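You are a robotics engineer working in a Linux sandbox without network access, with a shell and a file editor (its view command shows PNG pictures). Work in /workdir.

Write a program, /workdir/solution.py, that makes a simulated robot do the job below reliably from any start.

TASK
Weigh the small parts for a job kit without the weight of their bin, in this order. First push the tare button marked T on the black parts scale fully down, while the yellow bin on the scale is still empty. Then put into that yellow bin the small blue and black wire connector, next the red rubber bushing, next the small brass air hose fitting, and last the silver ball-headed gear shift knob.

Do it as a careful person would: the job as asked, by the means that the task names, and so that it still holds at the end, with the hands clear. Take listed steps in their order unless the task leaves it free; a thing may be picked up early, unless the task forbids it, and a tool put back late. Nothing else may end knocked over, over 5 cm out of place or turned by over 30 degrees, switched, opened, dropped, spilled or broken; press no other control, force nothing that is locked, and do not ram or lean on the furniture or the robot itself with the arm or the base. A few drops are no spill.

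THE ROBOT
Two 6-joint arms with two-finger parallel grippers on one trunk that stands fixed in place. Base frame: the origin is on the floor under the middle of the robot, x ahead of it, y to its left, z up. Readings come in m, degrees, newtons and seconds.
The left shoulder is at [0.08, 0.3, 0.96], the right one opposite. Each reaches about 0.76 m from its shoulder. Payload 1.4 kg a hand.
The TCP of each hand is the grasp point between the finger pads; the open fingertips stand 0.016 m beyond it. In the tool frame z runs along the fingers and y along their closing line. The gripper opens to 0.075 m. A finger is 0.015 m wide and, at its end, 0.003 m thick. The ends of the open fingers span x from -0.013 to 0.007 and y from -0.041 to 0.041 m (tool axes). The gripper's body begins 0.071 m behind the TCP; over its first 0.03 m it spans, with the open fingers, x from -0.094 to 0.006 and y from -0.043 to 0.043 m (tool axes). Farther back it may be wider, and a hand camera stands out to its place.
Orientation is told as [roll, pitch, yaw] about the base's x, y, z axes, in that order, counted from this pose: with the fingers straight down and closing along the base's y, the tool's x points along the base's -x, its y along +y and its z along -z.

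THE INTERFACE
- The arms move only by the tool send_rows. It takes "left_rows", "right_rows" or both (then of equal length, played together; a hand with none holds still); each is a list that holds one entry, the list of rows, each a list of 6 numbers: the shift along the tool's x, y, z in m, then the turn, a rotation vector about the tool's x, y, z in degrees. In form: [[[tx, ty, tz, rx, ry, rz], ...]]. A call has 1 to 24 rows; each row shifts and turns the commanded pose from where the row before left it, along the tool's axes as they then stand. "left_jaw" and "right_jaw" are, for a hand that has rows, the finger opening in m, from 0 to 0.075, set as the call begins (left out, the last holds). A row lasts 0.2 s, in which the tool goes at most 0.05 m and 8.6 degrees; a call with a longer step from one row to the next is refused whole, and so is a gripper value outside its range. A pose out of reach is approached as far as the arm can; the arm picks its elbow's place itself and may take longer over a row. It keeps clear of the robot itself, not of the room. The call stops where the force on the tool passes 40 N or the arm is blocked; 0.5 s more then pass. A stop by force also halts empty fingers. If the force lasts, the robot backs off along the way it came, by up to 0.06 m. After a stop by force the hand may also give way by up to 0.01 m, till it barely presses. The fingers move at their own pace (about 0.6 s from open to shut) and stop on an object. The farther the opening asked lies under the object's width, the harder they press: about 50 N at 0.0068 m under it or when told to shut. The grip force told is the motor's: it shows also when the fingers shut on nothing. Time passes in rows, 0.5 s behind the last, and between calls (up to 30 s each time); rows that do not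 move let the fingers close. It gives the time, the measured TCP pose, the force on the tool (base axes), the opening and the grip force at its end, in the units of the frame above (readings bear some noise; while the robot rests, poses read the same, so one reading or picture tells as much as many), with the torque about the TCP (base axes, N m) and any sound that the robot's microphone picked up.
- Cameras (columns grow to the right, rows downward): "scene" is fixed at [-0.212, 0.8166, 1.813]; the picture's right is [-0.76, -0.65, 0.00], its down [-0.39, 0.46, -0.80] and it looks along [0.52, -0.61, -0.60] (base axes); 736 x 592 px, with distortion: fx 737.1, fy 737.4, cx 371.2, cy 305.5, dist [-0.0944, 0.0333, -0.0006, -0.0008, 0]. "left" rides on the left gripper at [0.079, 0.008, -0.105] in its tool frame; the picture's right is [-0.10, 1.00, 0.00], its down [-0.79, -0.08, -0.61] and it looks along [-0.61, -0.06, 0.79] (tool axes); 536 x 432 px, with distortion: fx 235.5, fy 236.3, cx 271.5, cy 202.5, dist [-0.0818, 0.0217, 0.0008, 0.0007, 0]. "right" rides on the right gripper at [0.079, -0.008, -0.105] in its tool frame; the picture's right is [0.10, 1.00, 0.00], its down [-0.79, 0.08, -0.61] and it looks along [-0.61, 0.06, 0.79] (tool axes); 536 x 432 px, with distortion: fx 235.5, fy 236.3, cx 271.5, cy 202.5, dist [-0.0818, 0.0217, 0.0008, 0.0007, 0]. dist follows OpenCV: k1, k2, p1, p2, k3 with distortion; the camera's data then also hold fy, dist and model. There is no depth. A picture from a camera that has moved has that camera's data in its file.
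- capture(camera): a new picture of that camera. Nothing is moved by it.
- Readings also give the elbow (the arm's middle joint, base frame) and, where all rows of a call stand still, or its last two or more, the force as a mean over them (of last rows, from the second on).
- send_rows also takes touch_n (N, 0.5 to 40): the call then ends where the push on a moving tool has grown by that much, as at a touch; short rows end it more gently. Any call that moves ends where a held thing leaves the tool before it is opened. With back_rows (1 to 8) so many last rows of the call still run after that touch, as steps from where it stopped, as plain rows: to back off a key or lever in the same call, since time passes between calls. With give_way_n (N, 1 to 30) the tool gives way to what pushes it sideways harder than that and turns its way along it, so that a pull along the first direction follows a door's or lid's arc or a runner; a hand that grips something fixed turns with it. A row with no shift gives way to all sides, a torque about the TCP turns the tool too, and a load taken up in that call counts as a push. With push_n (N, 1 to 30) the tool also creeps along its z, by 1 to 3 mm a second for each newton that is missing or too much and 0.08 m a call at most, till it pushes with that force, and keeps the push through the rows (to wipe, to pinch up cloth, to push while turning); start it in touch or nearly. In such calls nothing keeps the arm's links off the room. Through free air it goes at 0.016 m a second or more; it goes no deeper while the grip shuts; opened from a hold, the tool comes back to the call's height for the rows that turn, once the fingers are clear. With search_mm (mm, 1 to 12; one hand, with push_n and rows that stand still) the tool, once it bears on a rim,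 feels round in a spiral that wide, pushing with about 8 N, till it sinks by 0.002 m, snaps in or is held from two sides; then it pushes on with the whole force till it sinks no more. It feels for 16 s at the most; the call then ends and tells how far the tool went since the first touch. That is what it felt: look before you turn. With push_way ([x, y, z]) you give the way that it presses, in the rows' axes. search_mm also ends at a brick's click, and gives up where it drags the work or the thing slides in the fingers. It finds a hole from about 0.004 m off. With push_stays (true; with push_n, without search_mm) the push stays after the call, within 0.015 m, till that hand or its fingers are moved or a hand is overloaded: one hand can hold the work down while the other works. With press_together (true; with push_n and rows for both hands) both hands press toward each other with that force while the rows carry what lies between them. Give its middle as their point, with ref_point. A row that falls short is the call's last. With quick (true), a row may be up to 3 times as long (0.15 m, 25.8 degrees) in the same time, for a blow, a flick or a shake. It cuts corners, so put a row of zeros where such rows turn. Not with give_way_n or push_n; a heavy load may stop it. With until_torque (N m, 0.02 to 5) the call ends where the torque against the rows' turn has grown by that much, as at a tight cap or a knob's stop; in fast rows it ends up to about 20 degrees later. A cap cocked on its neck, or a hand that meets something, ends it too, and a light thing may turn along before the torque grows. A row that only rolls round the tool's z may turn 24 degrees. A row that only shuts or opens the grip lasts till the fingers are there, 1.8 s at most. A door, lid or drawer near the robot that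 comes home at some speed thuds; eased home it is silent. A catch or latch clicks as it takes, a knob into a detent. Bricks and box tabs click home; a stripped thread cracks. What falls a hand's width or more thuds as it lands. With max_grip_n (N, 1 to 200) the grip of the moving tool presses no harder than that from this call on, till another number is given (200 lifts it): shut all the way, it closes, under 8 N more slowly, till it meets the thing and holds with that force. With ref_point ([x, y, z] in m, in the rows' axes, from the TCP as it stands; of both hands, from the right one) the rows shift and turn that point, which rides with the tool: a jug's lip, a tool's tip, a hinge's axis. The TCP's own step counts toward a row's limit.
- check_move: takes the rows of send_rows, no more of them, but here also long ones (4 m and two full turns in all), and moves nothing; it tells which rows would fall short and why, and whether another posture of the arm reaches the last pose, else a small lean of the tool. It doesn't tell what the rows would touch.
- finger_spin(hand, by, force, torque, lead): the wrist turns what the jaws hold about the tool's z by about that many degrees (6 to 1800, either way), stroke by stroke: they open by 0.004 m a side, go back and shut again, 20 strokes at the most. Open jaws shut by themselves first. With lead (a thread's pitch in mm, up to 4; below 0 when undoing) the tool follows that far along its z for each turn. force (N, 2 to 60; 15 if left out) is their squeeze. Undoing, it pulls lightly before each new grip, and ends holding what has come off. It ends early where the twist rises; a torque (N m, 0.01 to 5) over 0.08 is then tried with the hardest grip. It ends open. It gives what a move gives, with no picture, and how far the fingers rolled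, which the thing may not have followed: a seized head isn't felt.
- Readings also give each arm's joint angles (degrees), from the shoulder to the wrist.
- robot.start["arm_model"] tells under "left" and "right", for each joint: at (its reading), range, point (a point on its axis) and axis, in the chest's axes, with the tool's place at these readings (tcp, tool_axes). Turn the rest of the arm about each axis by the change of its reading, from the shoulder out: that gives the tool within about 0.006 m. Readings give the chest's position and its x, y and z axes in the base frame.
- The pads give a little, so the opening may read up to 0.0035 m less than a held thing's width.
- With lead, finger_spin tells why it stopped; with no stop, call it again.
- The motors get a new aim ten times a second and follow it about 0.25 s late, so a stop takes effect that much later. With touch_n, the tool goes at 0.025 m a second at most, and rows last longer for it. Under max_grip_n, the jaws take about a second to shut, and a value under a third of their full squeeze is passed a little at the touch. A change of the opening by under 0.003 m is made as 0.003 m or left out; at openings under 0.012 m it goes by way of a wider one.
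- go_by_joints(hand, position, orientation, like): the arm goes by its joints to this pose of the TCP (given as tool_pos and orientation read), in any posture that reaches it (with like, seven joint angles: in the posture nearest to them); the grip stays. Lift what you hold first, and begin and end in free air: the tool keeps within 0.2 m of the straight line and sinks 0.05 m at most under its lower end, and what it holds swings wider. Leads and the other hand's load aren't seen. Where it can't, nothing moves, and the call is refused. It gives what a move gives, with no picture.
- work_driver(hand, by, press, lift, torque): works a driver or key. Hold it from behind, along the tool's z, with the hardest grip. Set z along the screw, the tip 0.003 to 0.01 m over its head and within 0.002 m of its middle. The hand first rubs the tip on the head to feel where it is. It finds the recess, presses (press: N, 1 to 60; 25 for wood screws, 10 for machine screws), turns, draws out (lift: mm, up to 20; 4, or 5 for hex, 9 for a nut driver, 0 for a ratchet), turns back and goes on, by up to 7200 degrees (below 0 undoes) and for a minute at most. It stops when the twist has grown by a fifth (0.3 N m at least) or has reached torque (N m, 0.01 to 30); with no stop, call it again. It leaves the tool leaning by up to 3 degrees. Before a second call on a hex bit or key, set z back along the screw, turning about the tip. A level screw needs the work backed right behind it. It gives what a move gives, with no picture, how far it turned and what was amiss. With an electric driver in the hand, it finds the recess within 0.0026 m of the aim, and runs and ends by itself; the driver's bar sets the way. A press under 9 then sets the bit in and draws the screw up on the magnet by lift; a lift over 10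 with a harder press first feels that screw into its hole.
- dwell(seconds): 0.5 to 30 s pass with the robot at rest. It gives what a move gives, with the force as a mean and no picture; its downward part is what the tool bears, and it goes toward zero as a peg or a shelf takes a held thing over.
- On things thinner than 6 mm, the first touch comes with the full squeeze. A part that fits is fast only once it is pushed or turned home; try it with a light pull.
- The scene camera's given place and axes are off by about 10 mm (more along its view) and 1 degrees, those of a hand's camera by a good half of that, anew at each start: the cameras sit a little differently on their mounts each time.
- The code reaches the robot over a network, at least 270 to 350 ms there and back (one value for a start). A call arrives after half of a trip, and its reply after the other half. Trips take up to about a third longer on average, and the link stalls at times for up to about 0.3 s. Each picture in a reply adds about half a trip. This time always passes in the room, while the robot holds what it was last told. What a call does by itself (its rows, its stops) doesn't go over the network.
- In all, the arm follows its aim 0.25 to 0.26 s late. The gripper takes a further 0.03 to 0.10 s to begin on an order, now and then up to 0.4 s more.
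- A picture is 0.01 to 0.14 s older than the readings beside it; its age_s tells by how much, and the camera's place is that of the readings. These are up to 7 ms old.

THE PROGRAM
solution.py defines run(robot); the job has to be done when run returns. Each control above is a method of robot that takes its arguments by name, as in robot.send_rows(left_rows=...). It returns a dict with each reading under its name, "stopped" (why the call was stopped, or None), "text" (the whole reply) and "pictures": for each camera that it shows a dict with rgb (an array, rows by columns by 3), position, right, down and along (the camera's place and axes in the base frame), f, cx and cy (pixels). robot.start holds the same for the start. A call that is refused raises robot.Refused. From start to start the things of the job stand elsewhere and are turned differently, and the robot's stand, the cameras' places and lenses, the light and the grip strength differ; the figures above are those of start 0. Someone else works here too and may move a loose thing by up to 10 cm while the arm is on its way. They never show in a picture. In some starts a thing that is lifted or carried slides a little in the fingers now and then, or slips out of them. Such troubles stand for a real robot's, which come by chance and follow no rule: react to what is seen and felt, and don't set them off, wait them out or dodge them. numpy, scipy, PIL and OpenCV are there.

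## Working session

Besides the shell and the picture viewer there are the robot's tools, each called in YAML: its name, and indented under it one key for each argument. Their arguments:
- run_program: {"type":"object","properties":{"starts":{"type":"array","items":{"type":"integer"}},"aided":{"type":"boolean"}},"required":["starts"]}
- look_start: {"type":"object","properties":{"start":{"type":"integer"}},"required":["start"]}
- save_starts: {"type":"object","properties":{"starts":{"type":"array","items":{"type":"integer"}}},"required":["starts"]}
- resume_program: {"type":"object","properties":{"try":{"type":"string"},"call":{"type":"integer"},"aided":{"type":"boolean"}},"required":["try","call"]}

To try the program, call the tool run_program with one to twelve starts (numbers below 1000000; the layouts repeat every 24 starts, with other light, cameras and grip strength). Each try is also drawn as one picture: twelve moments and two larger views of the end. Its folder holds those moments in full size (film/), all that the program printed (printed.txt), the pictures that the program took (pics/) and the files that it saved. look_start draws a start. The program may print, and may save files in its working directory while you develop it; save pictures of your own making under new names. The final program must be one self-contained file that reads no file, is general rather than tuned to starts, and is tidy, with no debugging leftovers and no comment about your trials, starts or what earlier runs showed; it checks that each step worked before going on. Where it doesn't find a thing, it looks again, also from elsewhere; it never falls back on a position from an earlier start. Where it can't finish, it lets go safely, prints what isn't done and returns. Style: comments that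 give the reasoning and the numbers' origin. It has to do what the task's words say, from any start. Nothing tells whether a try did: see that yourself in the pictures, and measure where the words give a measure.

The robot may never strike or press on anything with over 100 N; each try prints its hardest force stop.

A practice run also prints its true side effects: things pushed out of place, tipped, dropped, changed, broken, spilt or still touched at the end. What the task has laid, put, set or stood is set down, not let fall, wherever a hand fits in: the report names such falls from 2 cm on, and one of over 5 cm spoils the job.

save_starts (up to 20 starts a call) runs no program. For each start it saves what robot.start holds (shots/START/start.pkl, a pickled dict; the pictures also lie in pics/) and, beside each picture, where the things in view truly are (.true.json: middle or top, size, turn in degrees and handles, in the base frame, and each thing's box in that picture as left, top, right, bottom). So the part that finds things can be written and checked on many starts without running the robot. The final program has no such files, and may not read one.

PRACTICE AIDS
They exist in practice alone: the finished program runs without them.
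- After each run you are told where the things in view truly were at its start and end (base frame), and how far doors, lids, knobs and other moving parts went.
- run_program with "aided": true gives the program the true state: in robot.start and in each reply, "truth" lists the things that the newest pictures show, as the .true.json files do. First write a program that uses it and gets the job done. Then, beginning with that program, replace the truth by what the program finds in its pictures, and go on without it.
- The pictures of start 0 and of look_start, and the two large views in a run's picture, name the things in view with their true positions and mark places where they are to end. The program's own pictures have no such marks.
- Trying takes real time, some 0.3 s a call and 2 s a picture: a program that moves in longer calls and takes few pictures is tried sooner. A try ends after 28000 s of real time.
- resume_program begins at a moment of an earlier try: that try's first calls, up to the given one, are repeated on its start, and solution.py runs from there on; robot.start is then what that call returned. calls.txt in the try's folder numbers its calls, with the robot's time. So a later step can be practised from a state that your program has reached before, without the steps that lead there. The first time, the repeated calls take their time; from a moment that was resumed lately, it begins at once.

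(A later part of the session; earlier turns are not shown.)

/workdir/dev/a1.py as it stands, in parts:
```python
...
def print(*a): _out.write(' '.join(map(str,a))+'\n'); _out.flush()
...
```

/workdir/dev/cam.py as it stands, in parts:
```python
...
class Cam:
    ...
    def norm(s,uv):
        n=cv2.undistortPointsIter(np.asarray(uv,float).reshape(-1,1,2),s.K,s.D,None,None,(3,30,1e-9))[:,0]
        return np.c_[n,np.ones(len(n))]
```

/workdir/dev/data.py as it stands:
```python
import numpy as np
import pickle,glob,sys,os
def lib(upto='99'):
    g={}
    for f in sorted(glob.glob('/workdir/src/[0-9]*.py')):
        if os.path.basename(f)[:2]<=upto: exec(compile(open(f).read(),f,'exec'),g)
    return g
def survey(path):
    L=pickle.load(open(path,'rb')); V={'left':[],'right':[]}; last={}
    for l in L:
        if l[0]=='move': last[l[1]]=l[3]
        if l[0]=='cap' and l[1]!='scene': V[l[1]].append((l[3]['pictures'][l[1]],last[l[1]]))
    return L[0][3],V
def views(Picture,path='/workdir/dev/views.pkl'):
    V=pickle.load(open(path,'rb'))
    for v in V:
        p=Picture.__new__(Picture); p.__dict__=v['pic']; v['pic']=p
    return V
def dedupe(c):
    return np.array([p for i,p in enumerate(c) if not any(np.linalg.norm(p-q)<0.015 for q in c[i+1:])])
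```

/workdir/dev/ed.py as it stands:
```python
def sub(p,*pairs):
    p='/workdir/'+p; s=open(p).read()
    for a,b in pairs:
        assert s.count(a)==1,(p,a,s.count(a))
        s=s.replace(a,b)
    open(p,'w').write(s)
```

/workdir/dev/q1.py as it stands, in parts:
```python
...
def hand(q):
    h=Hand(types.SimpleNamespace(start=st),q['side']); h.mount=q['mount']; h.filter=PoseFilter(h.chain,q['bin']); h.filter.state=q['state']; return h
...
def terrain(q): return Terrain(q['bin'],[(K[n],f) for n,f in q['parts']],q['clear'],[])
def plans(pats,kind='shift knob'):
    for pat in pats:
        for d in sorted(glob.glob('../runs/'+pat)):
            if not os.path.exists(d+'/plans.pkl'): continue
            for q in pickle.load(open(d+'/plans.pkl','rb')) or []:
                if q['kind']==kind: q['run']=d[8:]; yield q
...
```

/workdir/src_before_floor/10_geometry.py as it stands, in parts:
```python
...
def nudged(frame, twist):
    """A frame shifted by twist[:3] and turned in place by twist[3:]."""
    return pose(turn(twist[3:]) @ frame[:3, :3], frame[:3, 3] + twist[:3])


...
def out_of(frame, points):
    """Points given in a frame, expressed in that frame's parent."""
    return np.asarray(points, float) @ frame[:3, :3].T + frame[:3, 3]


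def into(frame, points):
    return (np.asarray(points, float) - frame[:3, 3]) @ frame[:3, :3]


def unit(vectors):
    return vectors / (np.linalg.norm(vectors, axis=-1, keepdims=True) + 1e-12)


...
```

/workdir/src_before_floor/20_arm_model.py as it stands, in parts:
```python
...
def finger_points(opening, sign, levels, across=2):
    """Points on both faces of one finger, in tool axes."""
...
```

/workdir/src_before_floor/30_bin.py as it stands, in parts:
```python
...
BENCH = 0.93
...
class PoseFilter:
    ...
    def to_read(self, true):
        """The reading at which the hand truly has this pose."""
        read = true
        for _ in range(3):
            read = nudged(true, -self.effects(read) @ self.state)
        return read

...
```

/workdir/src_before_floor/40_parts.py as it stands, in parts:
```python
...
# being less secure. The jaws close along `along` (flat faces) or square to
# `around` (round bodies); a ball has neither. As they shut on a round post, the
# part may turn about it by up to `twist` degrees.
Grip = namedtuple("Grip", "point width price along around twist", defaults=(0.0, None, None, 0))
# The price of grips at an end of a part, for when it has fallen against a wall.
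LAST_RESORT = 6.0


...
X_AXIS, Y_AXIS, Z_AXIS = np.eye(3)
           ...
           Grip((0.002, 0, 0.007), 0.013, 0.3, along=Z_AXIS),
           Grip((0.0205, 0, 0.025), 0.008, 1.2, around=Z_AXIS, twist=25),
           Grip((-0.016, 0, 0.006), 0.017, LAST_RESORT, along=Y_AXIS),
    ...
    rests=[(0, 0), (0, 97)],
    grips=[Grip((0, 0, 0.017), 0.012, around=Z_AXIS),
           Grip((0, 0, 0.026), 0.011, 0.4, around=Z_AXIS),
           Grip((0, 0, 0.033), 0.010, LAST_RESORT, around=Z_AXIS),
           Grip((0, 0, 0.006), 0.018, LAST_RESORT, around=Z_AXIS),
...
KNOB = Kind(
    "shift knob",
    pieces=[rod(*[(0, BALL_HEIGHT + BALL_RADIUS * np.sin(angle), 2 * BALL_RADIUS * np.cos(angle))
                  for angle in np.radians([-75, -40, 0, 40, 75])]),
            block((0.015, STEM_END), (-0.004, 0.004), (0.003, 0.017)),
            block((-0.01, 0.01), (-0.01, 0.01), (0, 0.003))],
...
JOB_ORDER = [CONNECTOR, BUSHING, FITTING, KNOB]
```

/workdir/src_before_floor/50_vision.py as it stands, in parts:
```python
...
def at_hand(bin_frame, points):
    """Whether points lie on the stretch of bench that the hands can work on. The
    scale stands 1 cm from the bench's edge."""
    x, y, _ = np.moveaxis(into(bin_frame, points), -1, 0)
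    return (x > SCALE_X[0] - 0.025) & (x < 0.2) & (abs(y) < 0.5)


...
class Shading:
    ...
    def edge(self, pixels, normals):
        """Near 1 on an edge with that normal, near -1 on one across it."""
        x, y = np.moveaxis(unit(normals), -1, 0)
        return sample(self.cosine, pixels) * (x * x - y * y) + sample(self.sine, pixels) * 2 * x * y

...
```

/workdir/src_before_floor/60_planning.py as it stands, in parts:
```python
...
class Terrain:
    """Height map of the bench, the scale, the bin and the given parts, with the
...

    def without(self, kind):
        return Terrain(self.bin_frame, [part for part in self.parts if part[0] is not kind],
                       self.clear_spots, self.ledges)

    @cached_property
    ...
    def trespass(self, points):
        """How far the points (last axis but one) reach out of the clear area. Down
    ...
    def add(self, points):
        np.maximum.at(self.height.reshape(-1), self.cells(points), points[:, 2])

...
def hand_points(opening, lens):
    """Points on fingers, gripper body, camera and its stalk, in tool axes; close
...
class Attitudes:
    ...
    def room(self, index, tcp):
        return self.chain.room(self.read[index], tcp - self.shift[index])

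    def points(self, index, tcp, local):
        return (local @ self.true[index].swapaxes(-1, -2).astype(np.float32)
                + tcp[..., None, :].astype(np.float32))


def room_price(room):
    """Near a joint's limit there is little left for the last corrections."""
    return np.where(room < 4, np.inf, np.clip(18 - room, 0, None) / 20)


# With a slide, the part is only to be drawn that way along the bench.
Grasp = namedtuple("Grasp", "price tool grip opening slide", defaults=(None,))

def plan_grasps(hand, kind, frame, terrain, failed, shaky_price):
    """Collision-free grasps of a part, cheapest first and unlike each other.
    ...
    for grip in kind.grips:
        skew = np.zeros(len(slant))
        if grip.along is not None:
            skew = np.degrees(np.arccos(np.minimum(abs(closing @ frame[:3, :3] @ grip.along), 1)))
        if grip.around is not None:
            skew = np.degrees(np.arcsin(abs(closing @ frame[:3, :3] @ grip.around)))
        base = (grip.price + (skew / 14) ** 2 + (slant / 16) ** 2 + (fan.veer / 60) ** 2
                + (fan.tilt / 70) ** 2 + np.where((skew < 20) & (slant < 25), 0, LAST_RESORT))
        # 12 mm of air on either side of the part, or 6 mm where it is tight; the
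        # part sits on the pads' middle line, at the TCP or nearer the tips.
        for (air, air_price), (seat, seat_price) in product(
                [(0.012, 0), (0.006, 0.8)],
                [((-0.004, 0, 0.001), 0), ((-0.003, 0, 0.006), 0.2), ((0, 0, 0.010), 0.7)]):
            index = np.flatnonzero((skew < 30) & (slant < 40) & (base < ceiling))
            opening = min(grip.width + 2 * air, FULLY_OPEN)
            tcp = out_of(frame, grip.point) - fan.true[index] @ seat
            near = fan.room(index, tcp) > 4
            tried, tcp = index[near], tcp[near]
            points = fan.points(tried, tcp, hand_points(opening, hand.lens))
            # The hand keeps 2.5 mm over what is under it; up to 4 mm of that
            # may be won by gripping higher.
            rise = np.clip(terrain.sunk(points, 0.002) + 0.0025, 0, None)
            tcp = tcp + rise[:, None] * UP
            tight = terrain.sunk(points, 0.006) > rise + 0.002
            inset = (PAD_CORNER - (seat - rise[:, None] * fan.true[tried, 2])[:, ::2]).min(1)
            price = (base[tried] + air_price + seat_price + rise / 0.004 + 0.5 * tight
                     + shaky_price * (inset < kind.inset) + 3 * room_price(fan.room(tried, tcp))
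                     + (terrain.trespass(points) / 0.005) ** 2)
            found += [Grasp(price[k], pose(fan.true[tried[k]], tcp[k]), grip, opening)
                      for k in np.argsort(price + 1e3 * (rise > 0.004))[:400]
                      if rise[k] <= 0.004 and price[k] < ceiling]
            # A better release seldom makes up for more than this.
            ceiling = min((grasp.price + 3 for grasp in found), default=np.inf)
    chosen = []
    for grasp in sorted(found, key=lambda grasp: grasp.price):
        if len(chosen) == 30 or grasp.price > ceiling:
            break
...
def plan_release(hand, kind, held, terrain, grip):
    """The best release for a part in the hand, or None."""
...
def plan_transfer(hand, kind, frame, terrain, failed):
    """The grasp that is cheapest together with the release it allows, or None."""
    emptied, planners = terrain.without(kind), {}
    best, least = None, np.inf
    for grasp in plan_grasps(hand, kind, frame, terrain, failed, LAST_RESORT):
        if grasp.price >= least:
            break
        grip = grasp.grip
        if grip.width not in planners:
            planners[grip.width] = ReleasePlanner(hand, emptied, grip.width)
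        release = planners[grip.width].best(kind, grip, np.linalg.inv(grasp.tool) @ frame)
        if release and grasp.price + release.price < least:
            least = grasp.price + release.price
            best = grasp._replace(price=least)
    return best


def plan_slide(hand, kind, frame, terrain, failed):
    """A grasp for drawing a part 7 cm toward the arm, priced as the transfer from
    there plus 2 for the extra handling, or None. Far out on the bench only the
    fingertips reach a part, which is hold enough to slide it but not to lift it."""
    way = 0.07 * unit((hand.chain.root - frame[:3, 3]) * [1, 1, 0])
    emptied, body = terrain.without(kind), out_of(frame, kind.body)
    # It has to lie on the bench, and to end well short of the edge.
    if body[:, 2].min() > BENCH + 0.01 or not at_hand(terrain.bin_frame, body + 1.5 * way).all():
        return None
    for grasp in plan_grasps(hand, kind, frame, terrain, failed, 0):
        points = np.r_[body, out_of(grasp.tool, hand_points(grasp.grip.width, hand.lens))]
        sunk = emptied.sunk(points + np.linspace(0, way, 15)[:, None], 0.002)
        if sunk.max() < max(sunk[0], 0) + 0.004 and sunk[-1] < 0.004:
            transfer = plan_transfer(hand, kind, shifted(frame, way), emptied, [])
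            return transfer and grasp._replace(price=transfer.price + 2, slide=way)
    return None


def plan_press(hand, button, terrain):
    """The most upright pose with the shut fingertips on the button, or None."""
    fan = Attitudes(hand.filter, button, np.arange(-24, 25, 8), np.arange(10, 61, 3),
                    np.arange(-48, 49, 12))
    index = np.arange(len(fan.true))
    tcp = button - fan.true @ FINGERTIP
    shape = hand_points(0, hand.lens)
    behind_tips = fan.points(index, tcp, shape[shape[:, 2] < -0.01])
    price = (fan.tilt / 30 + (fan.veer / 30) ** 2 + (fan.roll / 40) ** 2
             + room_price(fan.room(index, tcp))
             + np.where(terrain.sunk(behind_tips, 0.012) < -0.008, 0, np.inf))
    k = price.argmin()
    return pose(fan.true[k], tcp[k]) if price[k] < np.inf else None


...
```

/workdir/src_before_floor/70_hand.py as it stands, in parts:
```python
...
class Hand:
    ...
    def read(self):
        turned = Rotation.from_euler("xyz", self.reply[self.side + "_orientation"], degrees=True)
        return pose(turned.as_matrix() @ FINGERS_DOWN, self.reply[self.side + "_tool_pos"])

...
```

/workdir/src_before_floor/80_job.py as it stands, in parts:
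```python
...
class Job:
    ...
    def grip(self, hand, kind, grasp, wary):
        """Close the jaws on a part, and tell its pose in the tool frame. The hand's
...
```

```bash
cd /workdir; for s in 355744 361515 80813 303616 912256; do echo == $s; grep -n -i -E "knob|slide" runs/029_start$s/out.txt | cut -c1-220 | head -40; done
```

```text
== 355744
8:     ft knob match 0.91 credit 0.23 [52, 153, -1] yaw -83 tilt 0
9:     ft knob match 0.89 credit 0.21 [54, 152, -1] yaw -79 tilt 0
10:  seek shift knob [52, 153, -1] yaw -83 tilt 0 pic 0 truth [49, 156, -1] yaw -79 tilt 0
97:LOCATE shift knob clock 231.1
98:   look 23 left look_from knob 
99:     ft knob match 0.90 credit 0.39 [49, 155, -1] yaw -79 tilt 0
100:     ft knob match 0.55 credit -0.13 [194, 194, -1] yaw -7 tilt 0
101:     ft knob match 0.52 credit -0.16 [166, 174, -1] yaw 108 tilt 0
102:  seek shift knob [49, 155, -1] yaw -79 tilt 0 pic 23 truth [49, 156, -1] yaw -79 tilt 0
106:  slideplan price 12.3 left h-9 t61 r22 room20
108:  slideplan None
109:   look 24 left grip knob 
111:   look 25 left grip knob 
118:LOCATE shift knob clock 268.3
119:   look 26 left look_from knob 
120:     ft knob match 0.84 credit 0.33 [-9, 177, -1] yaw -65 tilt 0
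121:  seek shift knob [-9, 177, -1] yaw -65 tilt 0 pic 26 truth [-10, 177, -1] yaw -67 tilt 0
122:   look 27 left look_from knob 
123:     ft knob match 0.83 credit 0.32 [-10, 176, -1] yaw -64 tilt 0
124:     ft knob match 0.64 credit -0.04 [175, 122, -1] yaw -97 tilt 0
125:  seek shift knob [-10, 176, -1] yaw -64 tilt 0 pic 27 truth [-10, 177, -1] yaw -67 tilt 0
129:  slideplan price 13.1 left h-23 t51 r0 room36
131:  slideplan None
132:   look 28 left grip knob 
134:   look 29 left grip knob 
139:   look 30 left set_down knob 
141:   look 31 left look_from knob 
144:     ft knob match 0.98 credit 0.39 [5, 48, 20] yaw -119 tilt 0
145:  seek shift knob [5, 48, 20] yaw -119 tilt 0 pic 31 truth [5, 50, 22] yaw -121 tilt 5
== 361515
8:     ft knob match 0.86 credit 0.18 [69, 161, -1] yaw 12 tilt 0
9:     ft knob match 0.81 credit 0.13 [69, 160, -1] yaw 16 tilt 0
10:     ft knob match 0.81 credit 0.13 [67, 165, -1] yaw -4 tilt 0
11:  seek shift knob [69, 161, -1] yaw 12 tilt 0 pic 0 truth [62, 163, -1] yaw 7 tilt 0
99:LOCATE shift knob clock 226.0
100:   look 23 left look_from knob 
101:     ft knob match 0.88 credit 0.37 [62, 163, -1] yaw 9 tilt 0
102:     ft knob match 0.55 credit -0.13 [21, 163, -1] yaw -56 tilt 0
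103:  seek shift knob [62, 163, -1] yaw 9 tilt 0 pic 23 truth [62, 163, -1] yaw 7 tilt 0
107:  slideplan price 10.9 left h-19 t57 r22 room11
109:  slideplan None
110:   look 24 left grip knob 
112:   look 25 left grip knob nobin
119:LOCATE shift knob clock 263.4
120:   look 26 left look_from knob 
121:     ft knob match 0.94 credit 0.43 [-1, 192, -1] yaw 5 tilt 0
122:  seek shift knob [-1, 192, -1] yaw 5 tilt 0 pic 26 truth [-2, 192, -1] yaw 7 tilt 0
123:   look 27 left look_from knob 
124:     ft knob match 0.91 credit 0.40 [-1, 192, -1] yaw 5 tilt 0
125:     ft knob match 0.54 credit -0.14 [177, 188, -1] yaw 91 tilt 0
126:  seek shift knob [-1, 192, -1] yaw 5 tilt 0 pic 27 truth [-2, 192, -1] yaw 7 tilt 0
130:  slideplan price 15.8 left h-18 t49 r0 room33
133:  slideplan price 12.0 right h32 t55 r2 room4
134:   look 28 right grip knob 
136:   look 29 right grip knob 
143:LOCATE shift knob clock 323.9
144:   look 30 left look_from knob 
145:     ft knob match 0.97 credit 0.46 [-60, 153, -1] yaw 8 tilt 0
146:  seek shift knob [-60, 153, -1] yaw 8 tilt 0 pic 30 truth [-60, 153, -1] yaw 7 tilt 0
147:   look 31 left look_from knob 
148:     ft knob match 0.97 credit 0.46 [-60, 154, -1] yaw 7 tilt 0
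149:     ft knob match 0.58 credit -0.10 [115, 61, 12] yaw 25 tilt 146
150:     ft knob match 0.54 credit -0.14 [141, 41, -6] yaw 28 tilt 146
151:  seek shift knob [-60, 154, -1] yaw 7 tilt 0 pic 31 truth [-60, 153, -1] yaw 7 tilt 0
154:  slideplan None
156:  slideplan None
157:   look 32 right grip knob 
159:   look 33 right grip knob 
164:   look 34 right set_down knob 
166:   look 35 right look_from knob 
== 80813
8:     ft knob match 0.91 credit 0.23 [55, 140, -1] yaw 46 tilt 0
9:     ft knob match 0.53 credit -0.15 [31, 139, -1] yaw -148 tilt 0
10:     ft knob match 0.87 credit 0.19 [56, 139, -1] yaw 49 tilt 0
11:     ft knob match 0.63 credit -0.05 [50, 136, -1] yaw -73 tilt 0
12:  seek shift knob [55, 140, -1] yaw 46 tilt 0 pic 0 truth [53, 141, -1] yaw 43 tilt 0
104:LOCATE shift knob clock 232.0
105:   look 23 left look_from knob 
106:     ft knob match 0.90 credit 0.39 [54, 140, -1] yaw 40 tilt 0
107:     ft knob match 0.51 credit -0.17 [-17, 125, -5] yaw -85 tilt 77
108:  seek shift knob [54, 140, -1] yaw 40 tilt 0 pic 23 truth [53, 141, -1] yaw 43 tilt 0
112:  slideplan price 8.2 left h-15 t55 r8 room14
113:   look 24 left grip knob 
115:   look 25 left grip knob 
119:LOCATE shift knob clock 264.6
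120:   look 26 left look_from knob 
121:     ft knob match 0.91 credit 0.32 [53, 141, -1] yaw 37 tilt 0
122:     ft knob match 0.58 credit -0.10 [6, 126, -1] yaw -89 tilt 0
123:  seek shift knob [53, 141, -1] yaw 37 tilt 0 pic 26 truth [53, 141, -1] yaw 39 tilt 0
127:  slideplan price 7.9 left h-31 t56 r16 room23
128:   look 27 left grip knob 
130:   look 28 left grip knob nobin
137:LOCATE shift knob clock 302.6
138:   look 29 left look_from knob 
139:     ft knob match 0.89 credit 0.38 [-11, 163, -1] yaw 35 tilt 0
140:     ft knob match 0.53 credit -0.15 [-46, 140, -1] yaw 81 tilt 0
141:  seek shift knob [-11, 163, -1] yaw 35 tilt 0 pic 29 truth [-12, 164, -1] yaw 39 tilt 0
142:   look 30 left look_from knob 
143:     ft knob match 0.89 credit 0.38 [-11, 163, -1] yaw 35 tilt 0
144:     ft knob match 0.58 credit -0.10 [6, 127, -1] yaw -97 tilt 0
145:  seek shift knob [-11, 163, -1] yaw 35 tilt 0 pic 30 truth [-12, 164, -1] yaw 39 tilt 0
149:  slideplan price 8.8 left h1 t41 r2 room17
150:   look 31 left grip knob 
152:   look 32 left grip knob 
159:LOCATE shift knob clock 349.7
160:   look 33 left look_from knob 
161:     ft knob match 0.99 credit 0.48 [-78, 191, -1] yaw 38 tilt 0
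162:  seek shift knob [-78, 191, -1] yaw 38 tilt 0 pic 33 truth [-78, 191, -1] yaw 38 tilt 0
163:   look 34 left look_from knob 
164:     ft knob match 0.99 credit 0.48 [-79, 191, -1] yaw 38 tilt 0
165:     ft knob match 0.61 credit -0.07 [218, 158, -5] yaw -16 tilt 77
== 303616
8:     ft knob match 0.95 credit 0.27 [50, 155, -1] yaw -83 tilt 0
9:     ft knob match 0.87 credit 0.19 [51, 153, -1] yaw -79 tilt 0
10:  seek shift knob [50, 155, -1] yaw -83 tilt 0 pic 0 truth [49, 156, -1] yaw -79 tilt 0
98:LOCATE shift knob clock 230.7
99:   look 23 left look_from knob 
100:     ft knob match 0.91 credit 0.40 [48, 155, -1] yaw -79 tilt 0
101:     ft knob match 0.55 credit -0.13 [177, 135, -1] yaw -96 tilt 0
102:  seek shift knob [48, 155, -1] yaw -79 tilt 0 pic 23 truth [49, 156, -1] yaw -79 tilt 0
106:  slideplan price 11.4 left h-4 t58 r-17 room18
108:  slideplan None
109:   look 24 left grip knob 
111:   look 25 left grip knob 
118:LOCATE shift knob clock 268.8
119:   look 26 left look_from knob 
120:     ft knob match 0.82 credit 0.31 [-15, 175, -1] yaw -77 tilt 0
121:  seek shift knob [-15, 175, -1] yaw -77 tilt 0 pic 26 truth [-15, 176, -1] yaw -79 tilt 0
122:   look 27 left look_from knob 
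123:     ft knob match 0.80 credit 0.29 [-14, 175, -1] yaw -77 tilt 0
124:     ft knob match 0.61 credit -0.07 [183, 118, -1] yaw -94 tilt 0
125:  seek shift knob [-14, 175, -1] yaw -77 tilt 0 pic 27 truth [-15, 176, -1] yaw -79 tilt 0
129:  slideplan price 10.3 left h-27 t45 r0 room21
131:  slideplan None
132:   look 28 left grip knob 
134:   look 29 left grip knob 
141:LOCATE shift knob clock 311.2
142:   look 30 left look_from knob 
143:     ft knob match 0.91 credit 0.40 [-75, 197, -1] yaw -67 tilt 0
144:  seek shift knob [-75, 197, -1] yaw -67 tilt 0 pic 30 truth [-75, 197, -1] yaw -68 tilt 0
145:   look 31 left look_from knob 
146:     ft knob match 0.93 credit 0.42 [-75, 197, -1] yaw -66 tilt 0
147:     ft knob match 0.63 credit -0.05 [198, 118, -1] yaw -81 tilt 0
148:  seek shift knob [-75, 197, -1] yaw -66 tilt 0 pic 31 truth [-75, 197, -1] yaw -68 tilt 0
151:  slideplan None
153:  slideplan None
154:   look 32 left grip knob 
156:   look 33 left grip knob 
161:   look 34 left set_down knob 
163:   look 35 left look_from knob 
166:     ft knob match 0.81 credit 0.22 [-10, 63, 20] yaw 178 tilt 0
167:  seek shift knob [-10, 63, 20] yaw 178 tilt 0 pic 35 truth [-1, 53, 22] yaw -125 tilt 14
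== 912256
8:     ft knob match 0.96 credit 0.28 [51, 153, -1] yaw -81 tilt 0
9:     ft knob match 0.52 credit -0.16 [53, 150, -1] yaw 50 tilt 0
10:     ft knob match 0.91 credit 0.23 [53, 152, -1] yaw -80 tilt 0
11:     ft knob match 0.52 credit -0.16 [38, 161, -1] yaw 105 tilt 0
12:  seek shift knob [51, 153, -1] yaw -81 tilt 0 pic 0 truth [49, 156, -1] yaw -79 tilt 0
104:     ft knob match 0.95 credit 0.27 [77, 149, -1] yaw -81 tilt 0
105:     ft knob match 0.90 credit 0.22 [78, 147, -1] yaw -81 tilt 0
106:     ft knob match 0.53 credit -0.15 [112, 74, 13] yaw 57 tilt 77
107:  seek shift knob [77, 149, -1] yaw -81 tilt 0 pic 25 truth [72, 153, -1] yaw -79 tilt 0
115:LOCATE shift knob clock 266.4
116:   look 30 left look_from knob 
117:     ft knob match 0.92 credit 0.41 [73, 152, -1] yaw -77 tilt 0
118:     ft knob match 0.56 credit -0.12 [186, 174, -1] yaw 104 tilt 0
119:  seek shift knob [73, 152, -1] yaw -77 tilt 0 pic 30 truth [72, 153, -1] yaw -79 tilt 0
123:  slideplan price 11.0 left h-12 t57 r22 room12
125:  slideplan None
126:   look 31 left grip knob 
128:   look 32 left grip knob 
135:LOCATE shift knob clock 304.2
136:   look 33 left look_from knob 
137:     ft knob match 0.86 credit 0.35 [16, 179, -1] yaw -82 tilt 0
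138:  seek shift knob [16, 179, -1] yaw -82 tilt 0 pic 33 truth [14, 181, -1] yaw -84 tilt 0
139:   look 34 left look_from knob 
140:     ft knob match 0.84 credit 0.33 [14, 180, -1] yaw -84 tilt 0
141:     ft knob match 0.52 credit -0.16 [-4, 219, -1] yaw 10 tilt 0
142:  seek shift knob [14, 180, -1] yaw -84 tilt 0 pic 34 truth [14, 181, -1] yaw -84 tilt 0
146:  slideplan price 10.4 left h-34 t48 r1 room22
148:  slideplan None
149:   look 35 left grip knob 
151:   look 36 left grip knob 
156:   look 37 left set_down knob 
158:   look 38 left look_from knob 
161:     ft knob match 0.83 credit 0.44 [-21, 50, 20] yaw -126 tilt 0
162:  seek shift knob [-21, 50, 20] yaw -126 tilt 0 pic 38 truth [-18, 54, 20] yaw -119 tilt 61
```

```bash
cd /workdir/dev; python - <<'E'
from ed import sub
sub('src/40_parts.py',
('''# `around` (round bodies); a ball has neither. As they shut on a round post, the
# part may turn about it by up to `twist` degrees.
Grip = namedtuple("Grip", "point width price along around twist", defaults=(0.0, None, None, 0))
''','''# `around` (round bodies); a ball has neither. As they shut on a round post, the
# part may turn about it by up to `twist` degrees, and the fingertips have to stay
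# over `floor`, 4 mm above the wider body, or they would pinch its edge and flick it.
Grip = namedtuple("Grip", "point width price along around twist floor",
                  defaults=(0.0, None, None, 0, -1.0))
'''),
('Grip((0.0205, 0, 0.025), 0.008, 1.2, around=Z_AXIS, twist=25)','Grip((0.021, 0, 0.027), 0.008, 1.2, around=Z_AXIS, twist=25, floor=0.017)'),
('''    grips=[Grip((0, 0, 0.017), 0.012, around=Z_AXIS),
           Grip((0, 0, 0.026), 0.011, 0.4, around=Z_AXIS),
''','''    grips=[Grip((0, 0, 0.026), 0.011, around=Z_AXIS, floor=0.014),
'''))
sub('src/60_planning.py',
('''            price = (base[tried] + air_price + seat_price + rise / 0.004 + 0.5 * tight
                     + shaky_price * (inset < kind.inset) + 3 * room_price(fan.room(tried, tcp))
                     + (terrain.trespass(points) / 0.005) ** 2)
''','''            too_low = grip.floor - into(frame, fan.points(tried, tcp, tips))[..., 2].min(1)
            price = (base[tried] + air_price + seat_price + rise / 0.004 + 0.5 * tight
                     + shaky_price * (inset < kind.inset) + 3 * room_price(fan.room(tried, tcp))
                     + (np.clip(too_low, 0, None) / 0.002) ** 2
                     + (terrain.trespass(points) / 0.005) ** 2)
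'''),
('''        # 12 mm of air on either side''','''        tips = np.concatenate([finger_points(grip.width, sign, [0.010, 0.016]) for sign in (-1, 1)])
        # 12 mm of air on either side'''))
E
cat > q7.py <<'E'
from q1 import *
import importlib
seen=set()
for kind in sys.argv[1].split(','):
  k=[o for o in JOB_ORDER if kind in o.name][0]
  for q in plans(sys.argv[2:],k.name):
    key=kind,int(q['run'].split('start')[1])%24
    if key in seen: continue
    seen.add(key); b=into(q['bin'],out_of(q['frame'],k.pivot)); h=hand(q); T=terrain(q)
    g=plan_transfer(h,k,q['frame'],T,[])
    if g is None: print(key,None); continue
    tips=np.concatenate([finger_points(g.grip.width, s, [0.010, 0.016]) for s in (-1, 1)])
    lo=into(q['frame'],out_of(g.tool,tips))[:,2].min()
    r=plan_release(h,k,np.linalg.inv(g.tool)@q['frame'],T.without(k),g.grip)
    print(key,'binx %.3f'%q['bin'][0,3],(b*1000).round()[:2],'%.1f'%g.price,'w',g.grip.width,'seat',(into(g.tool,out_of(q['frame'],g.grip.point))*1000).round(1)[::2],'tips %.0f'%(lo*1000),'fall %.0f'%(r.fall*1000),flush=True)
E
(timeout 560 python q7.py connector '029*' '028*' '025*' '023*' > /tmp/c.txt 2>&1 &  timeout 560 python q7.py fitting '029*' '028*' '025*' '023*' > /tmp/f.txt 2>&1; wait); cat /tmp/c.txt /tmp/f.txt
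```

```text
('connector', 16) binx 0.652 [-100. -128.] 4.2 w 0.008 seat [ 0. 10.] tips 20 fall 11
('connector', 3) binx 0.648 [ -63. -196.] 4.9 w 0.008 seat [ 0. 10.] tips 20 fall 12
('connector', 6) binx 0.598 [ -86. -181.] 5.7 w 0.008 seat [ 0. 10.] tips 20 fall 15
('connector', 8) binx 0.650 [ -94. -232.] 13.1 w 0.008 seat [-1.   3.2] tips 15 fall 24
('connector', 19) binx 0.599 [-108. -171.] 4.6 w 0.008 seat [ 0. 10.] tips 20 fall 13
('connector', 13) binx 0.599 [ -11. -141.] 4.9 w 0.008 seat [ 0. 10.] tips 20 fall 9
('connector', 5) binx 0.647 [-106. -148.] 5.1 w 0.008 seat [ 0. 10.] tips 20 fall 11
('connector', 18) binx 0.550 [ -52. -226.] 3.3 w 0.008 seat [-0. 10.] tips 20 fall 6
('connector', 1) binx 0.652 [ -86. -141.] 8.4 w 0.008 seat [-2.4  7.1] tips 16 fall 20
('connector', 7) binx 0.601 [ -67. -205.] 3.5 w 0.008 seat [-0. 10.] tips 20 fall 7
('connector', 10) binx 0.653 [   9. -231.] 6.1 w 0.008 seat [-0. 10.] tips 20 fall 11
('connector', 17) binx 0.599 [ -64. -170.] 6.4 w 0.008 seat [ 0. 10.] tips 20 fall 19
('connector', 12) binx 0.604 [-101. -217.] 5.3 w 0.008 seat [-2.3  6.4] tips 17 fall 11
('connector', 4) binx 0.601 [-100. -198.] 4.1 w 0.008 seat [-0. 10.] tips 20 fall 10
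('connector', 9) binx 0.652 [ -80. -189.] 8.9 w 0.008 seat [-0. 10.] tips 20 fall 17
('connector', 2) binx 0.648 [ -50. -244.] 11.8 w 0.008 seat [ 0. 10.] tips 20 fall 20
('connector', 15) binx 0.599 [ -59. -222.] 4.8 w 0.008 seat [ 0. 10.] tips 20 fall 12
('connector', 0) binx 0.600 [-107. -185.] 5.1 w 0.008 seat [-0. 10.] tips 20 fall 12
('connector', 11) binx 0.598 [ -69. -171.] 5.0 w 0.008 seat [ 0. 10.] tips 20 fall 14
('connector', 14) binx 0.598 [ -58. -155.] 3.7 w 0.008 seat [-0. 10.] tips 20 fall 6
('fitting', 16) binx 0.652 [-23. 275.] 8.3 w 0.011 seat [ 0. 10.] tips 18 fall 19
('fitting', 3) binx 0.648 [-28. 310.] 7.5 w 0.011 seat [-0. 10.] tips 19 fall 17
('fitting', 6) binx 0.598 [  3. 156.] 3.3 w 0.011 seat [-3.  6.] tips 14 fall 10
('fitting', 8) binx 0.650 [  4. 303.] 4.1 w 0.011 seat [-0. 10.] tips 19 fall 10
('fitting', 13) binx 0.599 [-118.  332.] 3.3 w 0.011 seat [-3.  6.] tips 14 fall 10
('fitting', 5) binx 0.647 [-59. 243.] 6.3 w 0.011 seat [ 0. 10.] tips 19 fall 13
('fitting', 18) binx 0.550 [ 40. 293.] 3.2 w 0.011 seat [-3.  6.] tips 14 fall 9
('fitting', 1) binx 0.652 [ 35. 146.] 8.1 w 0.011 seat [-0. 10.] tips 18 fall 16
('fitting', 7) binx 0.601 [ 39. 289.] 4.7 w 0.011 seat [-0. 10.] tips 19 fall 10
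('fitting', 10) binx 0.653 [-129.  272.] 6.4 w 0.011 seat [ 0. 10.] tips 19 fall 14
('fitting', 17) binx 0.599 [-113.  257.] 3.4 w 0.011 seat [-0. 10.] tips 19 fall 9
('fitting', 12) binx 0.604 [ 19. 191.] 2.6 w 0.011 seat [-3.  6.] tips 14 fall 10
('fitting', 4) binx 0.601 [  7. 274.] 3.4 w 0.011 seat [-3.  6.] tips 14 fall 10
('fitting', 9) binx 0.652 [-29. 309.] 4.3 w 0.011 seat [-3.  6.] tips 14 fall 10
('fitting', 2) binx 0.648 [-16. 169.] 4.2 w 0.011 seat [-3.  6.] tips 14 fall 10
('fitting', 15) binx 0.599 [-65. 326.] 3.4 w 0.011 seat [-3.  6.] tips 14 fall 10
('fitting', 0) binx 0.600 [-82. 344.] 3.1 w 0.011 seat [-3.  6.] tips 14 fall 9
('fitting', 11) binx 0.598 [-75. 335.] 4.3 w 0.011 seat [-0. 10.] tips 19 fall 9
('fitting', 14) binx 0.598 [ -8. 229.] 4.7 w 0.011 seat [ 0. 10.] tips 19 fall 10
('fitting', 19) binx 0.599 [-19. 218.] 3.7 w 0.011 seat [-3.  6.] tips 14 fall 9
```

```bash
cd /workdir/dev; cat > q8.py <<'E'
from q1 import *
k=KNOB
def show(tag,h,F,T):
    g=plan_transfer(h,k,F,T,[])
    if g is None: print(tag,None); return
    gs=plan_grasps(h,k,F,T,[],LAST_RESORT)
    gp=[x.price for x in gs if np.allclose(x.tool,g.tool)][0]
    r=plan_release(h,k,np.linalg.inv(g.tool)@F,T.without(k),g.grip)
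    R=h.filter.to_read(g.tool)
    z=g.tool[:3,2]
    print(tag,h.side,(into(T.bin_frame,out_of(F,k.pivot))*1000).round()[:2],'yaw %d'%np.degrees(np.arctan2(F[1,0],F[0,0])),'total %.1f grasp %.1f (best %.1f)'%(g.price,gp,gs[0].price),'seat',(into(g.tool,out_of(F,k.pivot))*1000).round(1)[::2],'h%d t%d'%(np.degrees(np.arctan2(z[1],z[0])),np.degrees(np.arccos(-z[2]))),'room %d'%h.chain.room(R[:3,:3],R[:3,3]),'tres %.1f'%(T.trespass(out_of(g.tool,hand_points(g.opening,h.lens)))*1000),'fall %.0f'%(r.fall*1000),'nparts',len(T.parts),flush=True)
for i,q in enumerate(plans(sys.argv[1:])):
    if q['side']=='left': show(q['run']+' %d'%i,hand(q),q['frame'],terrain(q))
E
(timeout 560 python q8.py 029_start361515 029_start80813 > /tmp/c.txt 2>&1 &  timeout 560 python q8.py 029_start303616 029_start355744 029_start912256 > /tmp/f.txt 2>&1; wait); cat /tmp/c.txt /tmp/f.txt
```

```text
029_start361515 0 left [ 43. 159.] yaw 9 total 24.6 grasp 11.4 (best 11.4) seat [ 0.7 10.5] h-19 t57 room 11 tres 5.9 fall 35 nparts 4
029_start361515 1 left [-23. 184.] yaw 9 total 8.9 grasp 1.4 (best 0.6) seat [-3.  6.] h-59 t52 room 21 tres 0.0 fall 24 nparts 3
029_start361515 3 left [-21. 189.] yaw 5 total 13.2 grasp 0.7 (best 0.6) seat [-3.  6.] h-38 t44 room 18 tres 0.0 fall 34 nparts 4
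029_start361515 4 left [-87. 214.] yaw 5 total 13.8 grasp 1.1 (best 0.4) seat [-3.5  1.4] h-58 t50 room 50 tres 0.0 fall 34 nparts 3
029_start361515 7 left [-80. 150.] yaw 7 total 14.1 grasp 0.6 (best 0.4) seat [-3.  6.] h-34 t37 room 24 tres 0.0 fall 34 nparts 4
029_start80813 9 left [ 40. 126.] yaw 43 total 15.2 grasp 10.2 (best 9.7) seat [ 2.3 11.5] h-32 t56 room 22 tres 0.0 fall 22 nparts 4
029_start80813 10 left [-26. 150.] yaw 43 total 6.2 grasp 1.1 (best 0.6) seat [-3.  6.] h-52 t46 room 27 tres 0.0 fall 21 nparts 3
029_start80813 11 left [ 39. 127.] yaw 39 total 14.9 grasp 9.9 (best 8.9) seat [ 1.8 11.2] h-31 t56 room 24 tres 4.0 fall 22 nparts 4
029_start80813 12 left [-27. 150.] yaw 39 total 5.9 grasp 1.0 (best 0.5) seat [-3.  6.] h-52 t44 room 23 tres 0.0 fall 22 nparts 3
029_start80813 13 left [-28. 151.] yaw 35 total 8.7 grasp 1.7 (best 0.5) seat [-1.5  7.8] h-14 t41 room 23 tres 0.0 fall 25 nparts 4
029_start80813 14 left [-94. 174.] yaw 35 total 6.8 grasp 1.0 (best 0.3) seat [-3.3  2.4] h-59 t28 room 18 tres 0.0 fall 20 nparts 3
029_start80813 15 left [-94. 179.] yaw 37 total 10.9 grasp 0.6 (best 0.3) seat [-3.  6.] h-10 t43 room 57 tres 0.0 fall 30 nparts 4
029_start303616 0 left [ 45. 175.] yaw -80 total 14.7 grasp 8.9 (best 8.9) seat [ 2.3 11.4] h-4 t58 room 18 tres 0.0 fall 20 nparts 4
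029_start303616 1 left [-22. 193.] yaw -80 total 9.4 grasp 1.5 (best 0.5) seat [-3.  6.] h25 t53 room 21 tres 0.0 fall 24 nparts 3
029_start303616 3 left [-19. 195.] yaw -77 total 10.9 grasp 1.5 (best 0.5) seat [-1.6  7.4] h-27 t45 room 19 tres 0.0 fall 27 nparts 4
029_start303616 4 left [-86. 213.] yaw -77 total 8.3 grasp 0.7 (best 0.3) seat [-3.  6.] h6 t31 room 22 tres 0.0 fall 24 nparts 3
029_start303616 6 left [-83. 216.] yaw -67 total 12.0 grasp 0.3 (best 0.3) seat [-3.  6.] h-20 t31 room 22 tres 0.0 fall 34 nparts 4
029_start355744 8 left [ 45. 174.] yaw -79 total 17.1 grasp 10.8 (best 10.1) seat [ 1.9 11.4] h-4 t57 room 12 tres 0.0 fall 21 nparts 4
029_start355744 9 left [-22. 193.] yaw -79 total 10.3 grasp 0.9 (best 0.5) seat [-3.  6.] h8 t47 room 22 tres 0.0 fall 30 nparts 3
029_start355744 11 left [-19. 194.] yaw -63 total 12.0 grasp 1.1 (best 0.5) seat [-3.  6.] h-5 t44 room 19 tres 0.0 fall 33 nparts 4
029_start355744 12 left [-86. 213.] yaw -63 total 11.1 grasp 0.5 (best 0.3) seat [-3.  6.] h-1 t30 room 20 tres 0.0 fall 34 nparts 3
029_start912256 14 left [ 71. 171.] yaw -77 total 23.7 grasp 13.1 (best 13.1) seat [ 1.5 11. ] h-12 t57 room 12 tres 9.9 fall 28 nparts 4
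029_start912256 15 left [  5. 195.] yaw -77 total 9.0 grasp 2.1 (best 0.5) seat [-1.6  7.2] h21 t51 room 22 tres 0.0 fall 22 nparts 3
029_start912256 17 left [ 14. 200.] yaw -81 total 10.0 grasp 1.6 (best 0.6) seat [-1.5  7.3] h-30 t48 room 22 tres 0.0 fall 26 nparts 4
029_start912256 18 left [-52. 223.] yaw -81 total 8.4 grasp 0.7 (best 0.3) seat [-3.  6.] h6 t32 room 21 tres 0.0 fall 24 nparts 3
```

```bash
cd /workdir/dev; python - <<'E'
import re
from ed import sub
s=open('../src/60_planning.py').read()
old=s[s.index('def plan_slide('):s.index('def plan_press(')]
new='''def can_slide(hand, tool, shape, slide, terrain):
    """Whether the tool, with these points riding on it, can make a move over the bench."""
    points = np.array([out_of(nudged(tool, share * slide), shape)
                       for share in np.linspace(0, 1, 15)])
    sunk, out = terrain.sunk(points, 0.002), terrain.trespass(points)
    end = hand.filter.to_read(nudged(tool, slide))
    return (sunk.max() < max(sunk[0], 0) + 0.004 and sunk[-1] < 0.004
            and out.max() < out[0] + 0.003 and hand.chain.room(end[:3, :3], end[:3, 3]) > 12)


def plan_slide(hand, kind, frame, terrain, failed):
    """A grasp for drawing a part 7 cm toward the arm or turning it by 40 degrees,
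    priced together with the transfer from there, or None. Far out on the bench only
    the fingertips reach a part, which is hold enough to slide it but not to lift it;
    and how low it can be set down depends on how it is turned in the hand."""
    emptied, body = terrain.without(kind), out_of(frame, kind.body)
    if body[:, 2].min() > BENCH + 0.01:
        return None
    toward = unit((hand.chain.root - frame[:3, 3]) * [1, 1, 0])
    grasps, plans = plan_grasps(hand, kind, frame, terrain, failed, 0), []
    for length, yaw in [(0.07, 0), *product([0.07, 0], np.radians([-40, 40]))]:
        slide = np.r_[length * toward, 0, 0, yaw]
        for grasp in grasps:
            end = nudged(grasp.tool, slide) @ np.linalg.inv(grasp.tool) @ frame
            shape = np.r_[into(grasp.tool, body), hand_points(grasp.opening, hand.lens)]
            # The part has to end well short of the bench's edge.
            if (at_hand(terrain.bin_frame, out_of(end, kind.body) + 0.035 * toward).all()
                    and can_slide(hand, grasp.tool, shape, slide, emptied)):
                transfer = plan_transfer(hand, kind, end, terrain.without(kind, end), [])
                if transfer is not None:
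                    plans.append(grasp._replace(price=grasp.price + transfer.price, slide=slide))
                break
    return min(plans, key=lambda plan: plan.price, default=None)


'''
sub('src/60_planning.py',(old,new),
('''    def without(self, kind):
        return Terrain(self.bin_frame, [part for part in self.parts if part[0] is not kind],
                       self.clear_spots, self.ledges)
''','''    def without(self, kind, *elsewhere):
        """The same with a part taken away, or else moved to another frame."""
        parts = [part for part in self.parts if part[0] is not kind]
        return Terrain(self.bin_frame, parts + [(kind, frame) for frame in elsewhere],
                       self.clear_spots, self.ledges)
'''),
('''# With a slide, the part is only to be drawn that way along the bench.
''','''# With a slide, which is a twist of the tool, the part is only moved over the bench.
'''),
('plan_grasps(hand, kind, frame, terrain, failed, LAST_RESORT):','plan_grasps(hand, kind, frame, terrain, failed, 2 * LAST_RESORT):'))
E
cat > q9.py <<'E'
from q1 import *
import time,q1
seen=set()
def fall(h,k,F,T,g):
    r=plan_release(h,k,np.linalg.inv(g.tool)@F,T.without(k),g.grip); return round(r.fall*1000) if r else None
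for kind in sys.argv[1].split(','):
  k=[o for o in JOB_ORDER if kind in o.name][0]
  for q in plans(sys.argv[3:],k.name):
    key=kind,int(q['run'].split('start')[1])%24
    if key in seen or key[1]%2!=int(sys.argv[2]): continue
    seen.add(key); F=q['frame']; h=hand(q); T=terrain(q); out=[]
    t=time.process_time()
    for n in range(3):
        b=into(q['bin'],out_of(F,k.pivot))
        g=plan_transfer(h,k,F,T,[]); s=None
        if not g or g.price>=7: s=plan_slide(h,k,F,T,[])
        out.append('%s yaw %d: %s'%((b*1000).round()[:2],np.degrees(np.arctan2(F[1,0],F[0,0])),g and '%.1f f%s'%(g.price,fall(h,k,F,T,g))))
        if not s: break
        out.append('slide %.1f (%d,%d)'%(s.price,np.linalg.norm(s.slide[:3])*1000,np.degrees(s.slide[5])))
        if g and s.price+1>g.price: break
        F=nudged(s.tool,s.slide)@np.linalg.inv(s.tool)@F; T=T.without(k,F)
    print(key,'binx %.3f'%q['bin'][0,3],' | '.join(out),'cpu %d'%(time.process_time()-t),flush=True)
E
(timeout 570 python q9.py knob 0 '029*' '028*' '025*' '023*' > /tmp/c.txt 2>&1 &  timeout 570 python q9.py knob 1 '029*' '028*' '025*' '023*' > /tmp/f.txt 2>&1; wait); cat /tmp/c.txt /tmp/f.txt
```

```text
('knob', 16) binx 0.652 [ 45. 175.] yaw -80: 20.7 f20 | slide 10.7 (69,-40) | [-25. 188.] yaw -120: 7.8 f20 | slide 9.9 (0,-40) cpu 27
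('knob', 6) binx 0.598 [-77. 136.] yaw 99: 3.7 f15 cpu 12
('knob', 8) binx 0.650 [-22. 127.] yaw 46: 6.1 f19 cpu 7
('knob', 18) binx 0.550 [ 42. 119.] yaw 99: 10.7 f24 | slide 7.9 (69,0) | [-24. 142.] yaw 99: 4.5 f18 cpu 50
('knob', 10) binx 0.653 [-92. 131.] yaw 151: 6.2 f21 cpu 5
('knob', 12) binx 0.604 [ 52. 133.] yaw -167: 10.8 f27 | slide 6.4 (69,0) | [-13. 157.] yaw -167: 3.6 f12 cpu 26
('knob', 4) binx 0.601 [-26. 149.] yaw -177: 5.4 f16 cpu 8
('knob', 2) binx 0.648 [-97. 141.] yaw 68: 4.2 f19 cpu 8
('knob', 0) binx 0.600 [-21. 133.] yaw 103: 4.2 f12 cpu 10
('knob', 14) binx 0.598 [-92. 136.] yaw 83: 4.5 f20 cpu 7
('knob', 3) binx 0.648 [ 43. 159.] yaw 9: 30.6 f35 | slide 14.9 (69,40) | [-23. 190.] yaw 49: 9.6 f22 | slide 7.6 (69,40) | [-90. 219.] yaw 89: 6.4 f21 cpu 33
('knob', 13) binx 0.599 [ -6. 161.] yaw 63: 5.4 f13 cpu 10
('knob', 5) binx 0.647 [ 40. 126.] yaw 43: 21.2 f22 | slide 10.0 (69,40) | [-25. 155.] yaw 83: 5.9 f21 cpu 18
('knob', 1) binx 0.652 [-107.  154.] yaw 78: 4.6 f21 cpu 6
('knob', 7) binx 0.601 [ 13. 141.] yaw 26: 7.9 f25 | slide 5.4 (69,40) | [-53. 170.] yaw 66: 4.9 f20 cpu 35
('knob', 17) binx 0.599 [ 69. 133.] yaw 110: 7.9 f13 | slide 6.2 (69,0) | [  0. 147.] yaw 110: 3.4 f13 cpu 30
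('knob', 9) binx 0.652 [-36. 141.] yaw 69: 4.9 f18 cpu 6
('knob', 15) binx 0.599 [-82. 155.] yaw -176: 4.2 f20 cpu 13
('knob', 11) binx 0.598 [-85. 162.] yaw 26: 4.7 f13 cpu 10
('knob', 19) binx 0.599 [-87. 139.] yaw 35: 3.9 f13 cpu 12
```

```bash
cd /workdir/dev; (timeout 570 python q9.py connector,bushing,fitting 0 '029*' '028*' '025*' '023*' > /tmp/c.txt 2>&1 &  timeout 570 python q9.py connector,bushing,fitting 1 '029*' '028*' '025*' '023*' > /tmp/f.txt 2>&1; wait); cat /tmp/c.txt /tmp/f.txt | sort | cut -c1-200
```

```text
('bushing', 0) binx 0.600 [  18. -187.] yaw -79: 4.9 f5 cpu 8
('bushing', 1) binx 0.652 [ -47. -208.] yaw -90: 7.7 f20 | slide 8.5 (0,-40) cpu 16
('bushing', 10) binx 0.653 [ -88. -164.] yaw -70: 5.4 f9 cpu 8
('bushing', 11) binx 0.598 [  21. -179.] yaw -67: 4.2 f5 cpu 8
('bushing', 12) binx 0.604 [  17. -212.] yaw -89: 3.7 f15 cpu 9
('bushing', 13) binx 0.599 [ -37. -216.] yaw -69: 5.1 f8 cpu 7
('bushing', 14) binx 0.598 [  23. -186.] yaw -89: 4.2 f5 cpu 11
('bushing', 15) binx 0.599 [  -3. -192.] yaw -87: 5.2 f7 cpu 7
('bushing', 16) binx 0.652 [ -67. -202.] yaw -76: 5.7 f8 cpu 9
('bushing', 17) binx 0.599 [  24. -205.] yaw -70: 5.3 f10 cpu 7
('bushing', 18) binx 0.550 [  30. -175.] yaw -80: 3.5 f5 cpu 12
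('bushing', 19) binx 0.599 [  34. -234.] yaw -65: 6.3 f10 cpu 6
('bushing', 2) binx 0.648 [ -86. -157.] yaw -76: 8.6 f22 | slide 9.4 (0,-40) cpu 16
('bushing', 3) binx 0.648 [  36. -217.] yaw -75: 5.3 f7 cpu 7
('bushing', 4) binx 0.601 [ -28. -213.] yaw -78: 4.4 f5 cpu 10
('bushing', 5) binx 0.647 [  -3. -216.] yaw -81: 4.9 f11 cpu 7
('bushing', 6) binx 0.598 [ -18. -208.] yaw -67: 5.2 f8 cpu 8
('bushing', 7) binx 0.601 [  -7. -157.] yaw -88: 3.4 f4 cpu 10
('bushing', 8) binx 0.650 [   9. -231.] yaw -65: 9.3 f23 | slide 9.9 (69,-40) cpu 21
('bushing', 9) binx 0.652 [   8. -158.] yaw -74: 6.5 f18 cpu 6
('connector', 0) binx 0.600 [-107. -185.] yaw -1: 5.1 f12 cpu 15
('connector', 1) binx 0.652 [ -86. -141.] yaw -93: 8.4 f20 | slide 9.0 (0,40) cpu 30
('connector', 10) binx 0.653 [   9. -231.] yaw 131: 6.1 f11 cpu 10
('connector', 11) binx 0.598 [ -69. -171.] yaw -66: 5.0 f14 cpu 16
('connector', 12) binx 0.604 [-101. -217.] yaw -141: 5.3 f11 cpu 20
('connector', 13) binx 0.599 [ -11. -141.] yaw 15: 4.9 f9 cpu 9
('connector', 14) binx 0.598 [ -58. -155.] yaw 118: 3.7 f6 cpu 21
('connector', 15) binx 0.599 [ -59. -222.] yaw 74: 4.8 f12 cpu 11
('connector', 16) binx 0.652 [-100. -128.] yaw 81: 4.2 f11 cpu 14
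('connector', 17) binx 0.599 [ -64. -170.] yaw -102: 6.4 f19 cpu 15
('connector', 18) binx 0.550 [ -52. -226.] yaw 86: 3.3 f6 cpu 21
('connector', 19) binx 0.599 [-108. -171.] yaw 87: 4.6 f13 cpu 14
('connector', 2) binx 0.648 [ -50. -244.] yaw 172: 11.8 f20 | slide 10.4 (0,-40) | [ -53. -250.] yaw 132: 8.3 f19 | slide 8.8 (0,-40) cpu 39
('connector', 3) binx 0.648 [ -63. -196.] yaw 124: 4.9 f12 cpu 16
('connector', 4) binx 0.601 [-100. -198.] yaw 111: 4.1 f10 cpu 18
('connector', 5) binx 0.647 [-106. -148.] yaw -33: 5.1 f11 cpu 15
('connector', 6) binx 0.598 [ -86. -181.] yaw -52: 5.7 f15 cpu 14
('connector', 7) binx 0.601 [ -67. -205.] yaw 79: 3.5 f7 cpu 18
('connector', 8) binx 0.650 [ -94. -232.] yaw 175: 13.1 f24 cpu 10
('connector', 9) binx 0.652 [ -80. -189.] yaw -165: 8.9 f17 | slide 10.1 (0,-40) cpu 28
('fitting', 0) binx 0.600 [-82. 344.] yaw -90: 3.1 f9 cpu 13
('fitting', 1) binx 0.652 [ 35. 146.] yaw -84: 8.1 f16 | slide 8.9 (69,0) cpu 13
('fitting', 10) binx 0.653 [-129.  272.] yaw -68: 6.4 f14 cpu 6
('fitting', 11) binx 0.598 [-75. 335.] yaw -63: 4.3 f9 cpu 11
('fitting', 12) binx 0.604 [ 19. 191.] yaw -92: 2.6 f10 cpu 8
('fitting', 13) binx 0.599 [-118.  332.] yaw -66: 3.3 f10 cpu 17
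('fitting', 14) binx 0.598 [ -8. 229.] yaw -68: 4.7 f10 cpu 8
('fitting', 15) binx 0.599 [-65. 326.] yaw -90: 3.4 f10 cpu 13
('fitting', 16) binx 0.652 [-23. 275.] yaw -64: 8.3 f19 | slide 8.6 (69,40) cpu 25
('fitting', 17) binx 0.599 [-113.  257.] yaw -80: 3.4 f9 cpu 14
('fitting', 18) binx 0.550 [ 40. 293.] yaw -78: 3.2 f9 cpu 13
('fitting', 19) binx 0.599 [-19. 218.] yaw -89: 3.7 f9 cpu 12
('fitting', 2) binx 0.648 [-16. 169.] yaw -75: 4.2 f10 cpu 8
('fitting', 3) binx 0.648 [-28. 310.] yaw -76: 7.5 f17 | slide 8.1 (69,0) cpu 20
('fitting', 4) binx 0.601 [  7. 274.] yaw -90: 3.4 f10 cpu 11
('fitting', 5) binx 0.647 [-59. 243.] yaw -81: 6.3 f13 cpu 6
('fitting', 6) binx 0.598 [  3. 156.] yaw -63: 3.3 f10 cpu 11
('fitting', 7) binx 0.601 [ 39. 289.] yaw -67: 4.7 f10 cpu 7
('fitting', 8) binx 0.650 [  4. 303.] yaw -77: 4.1 f10 cpu 7
('fitting', 9) binx 0.652 [-29. 309.] yaw -87: 4.3 f10 cpu 6
```

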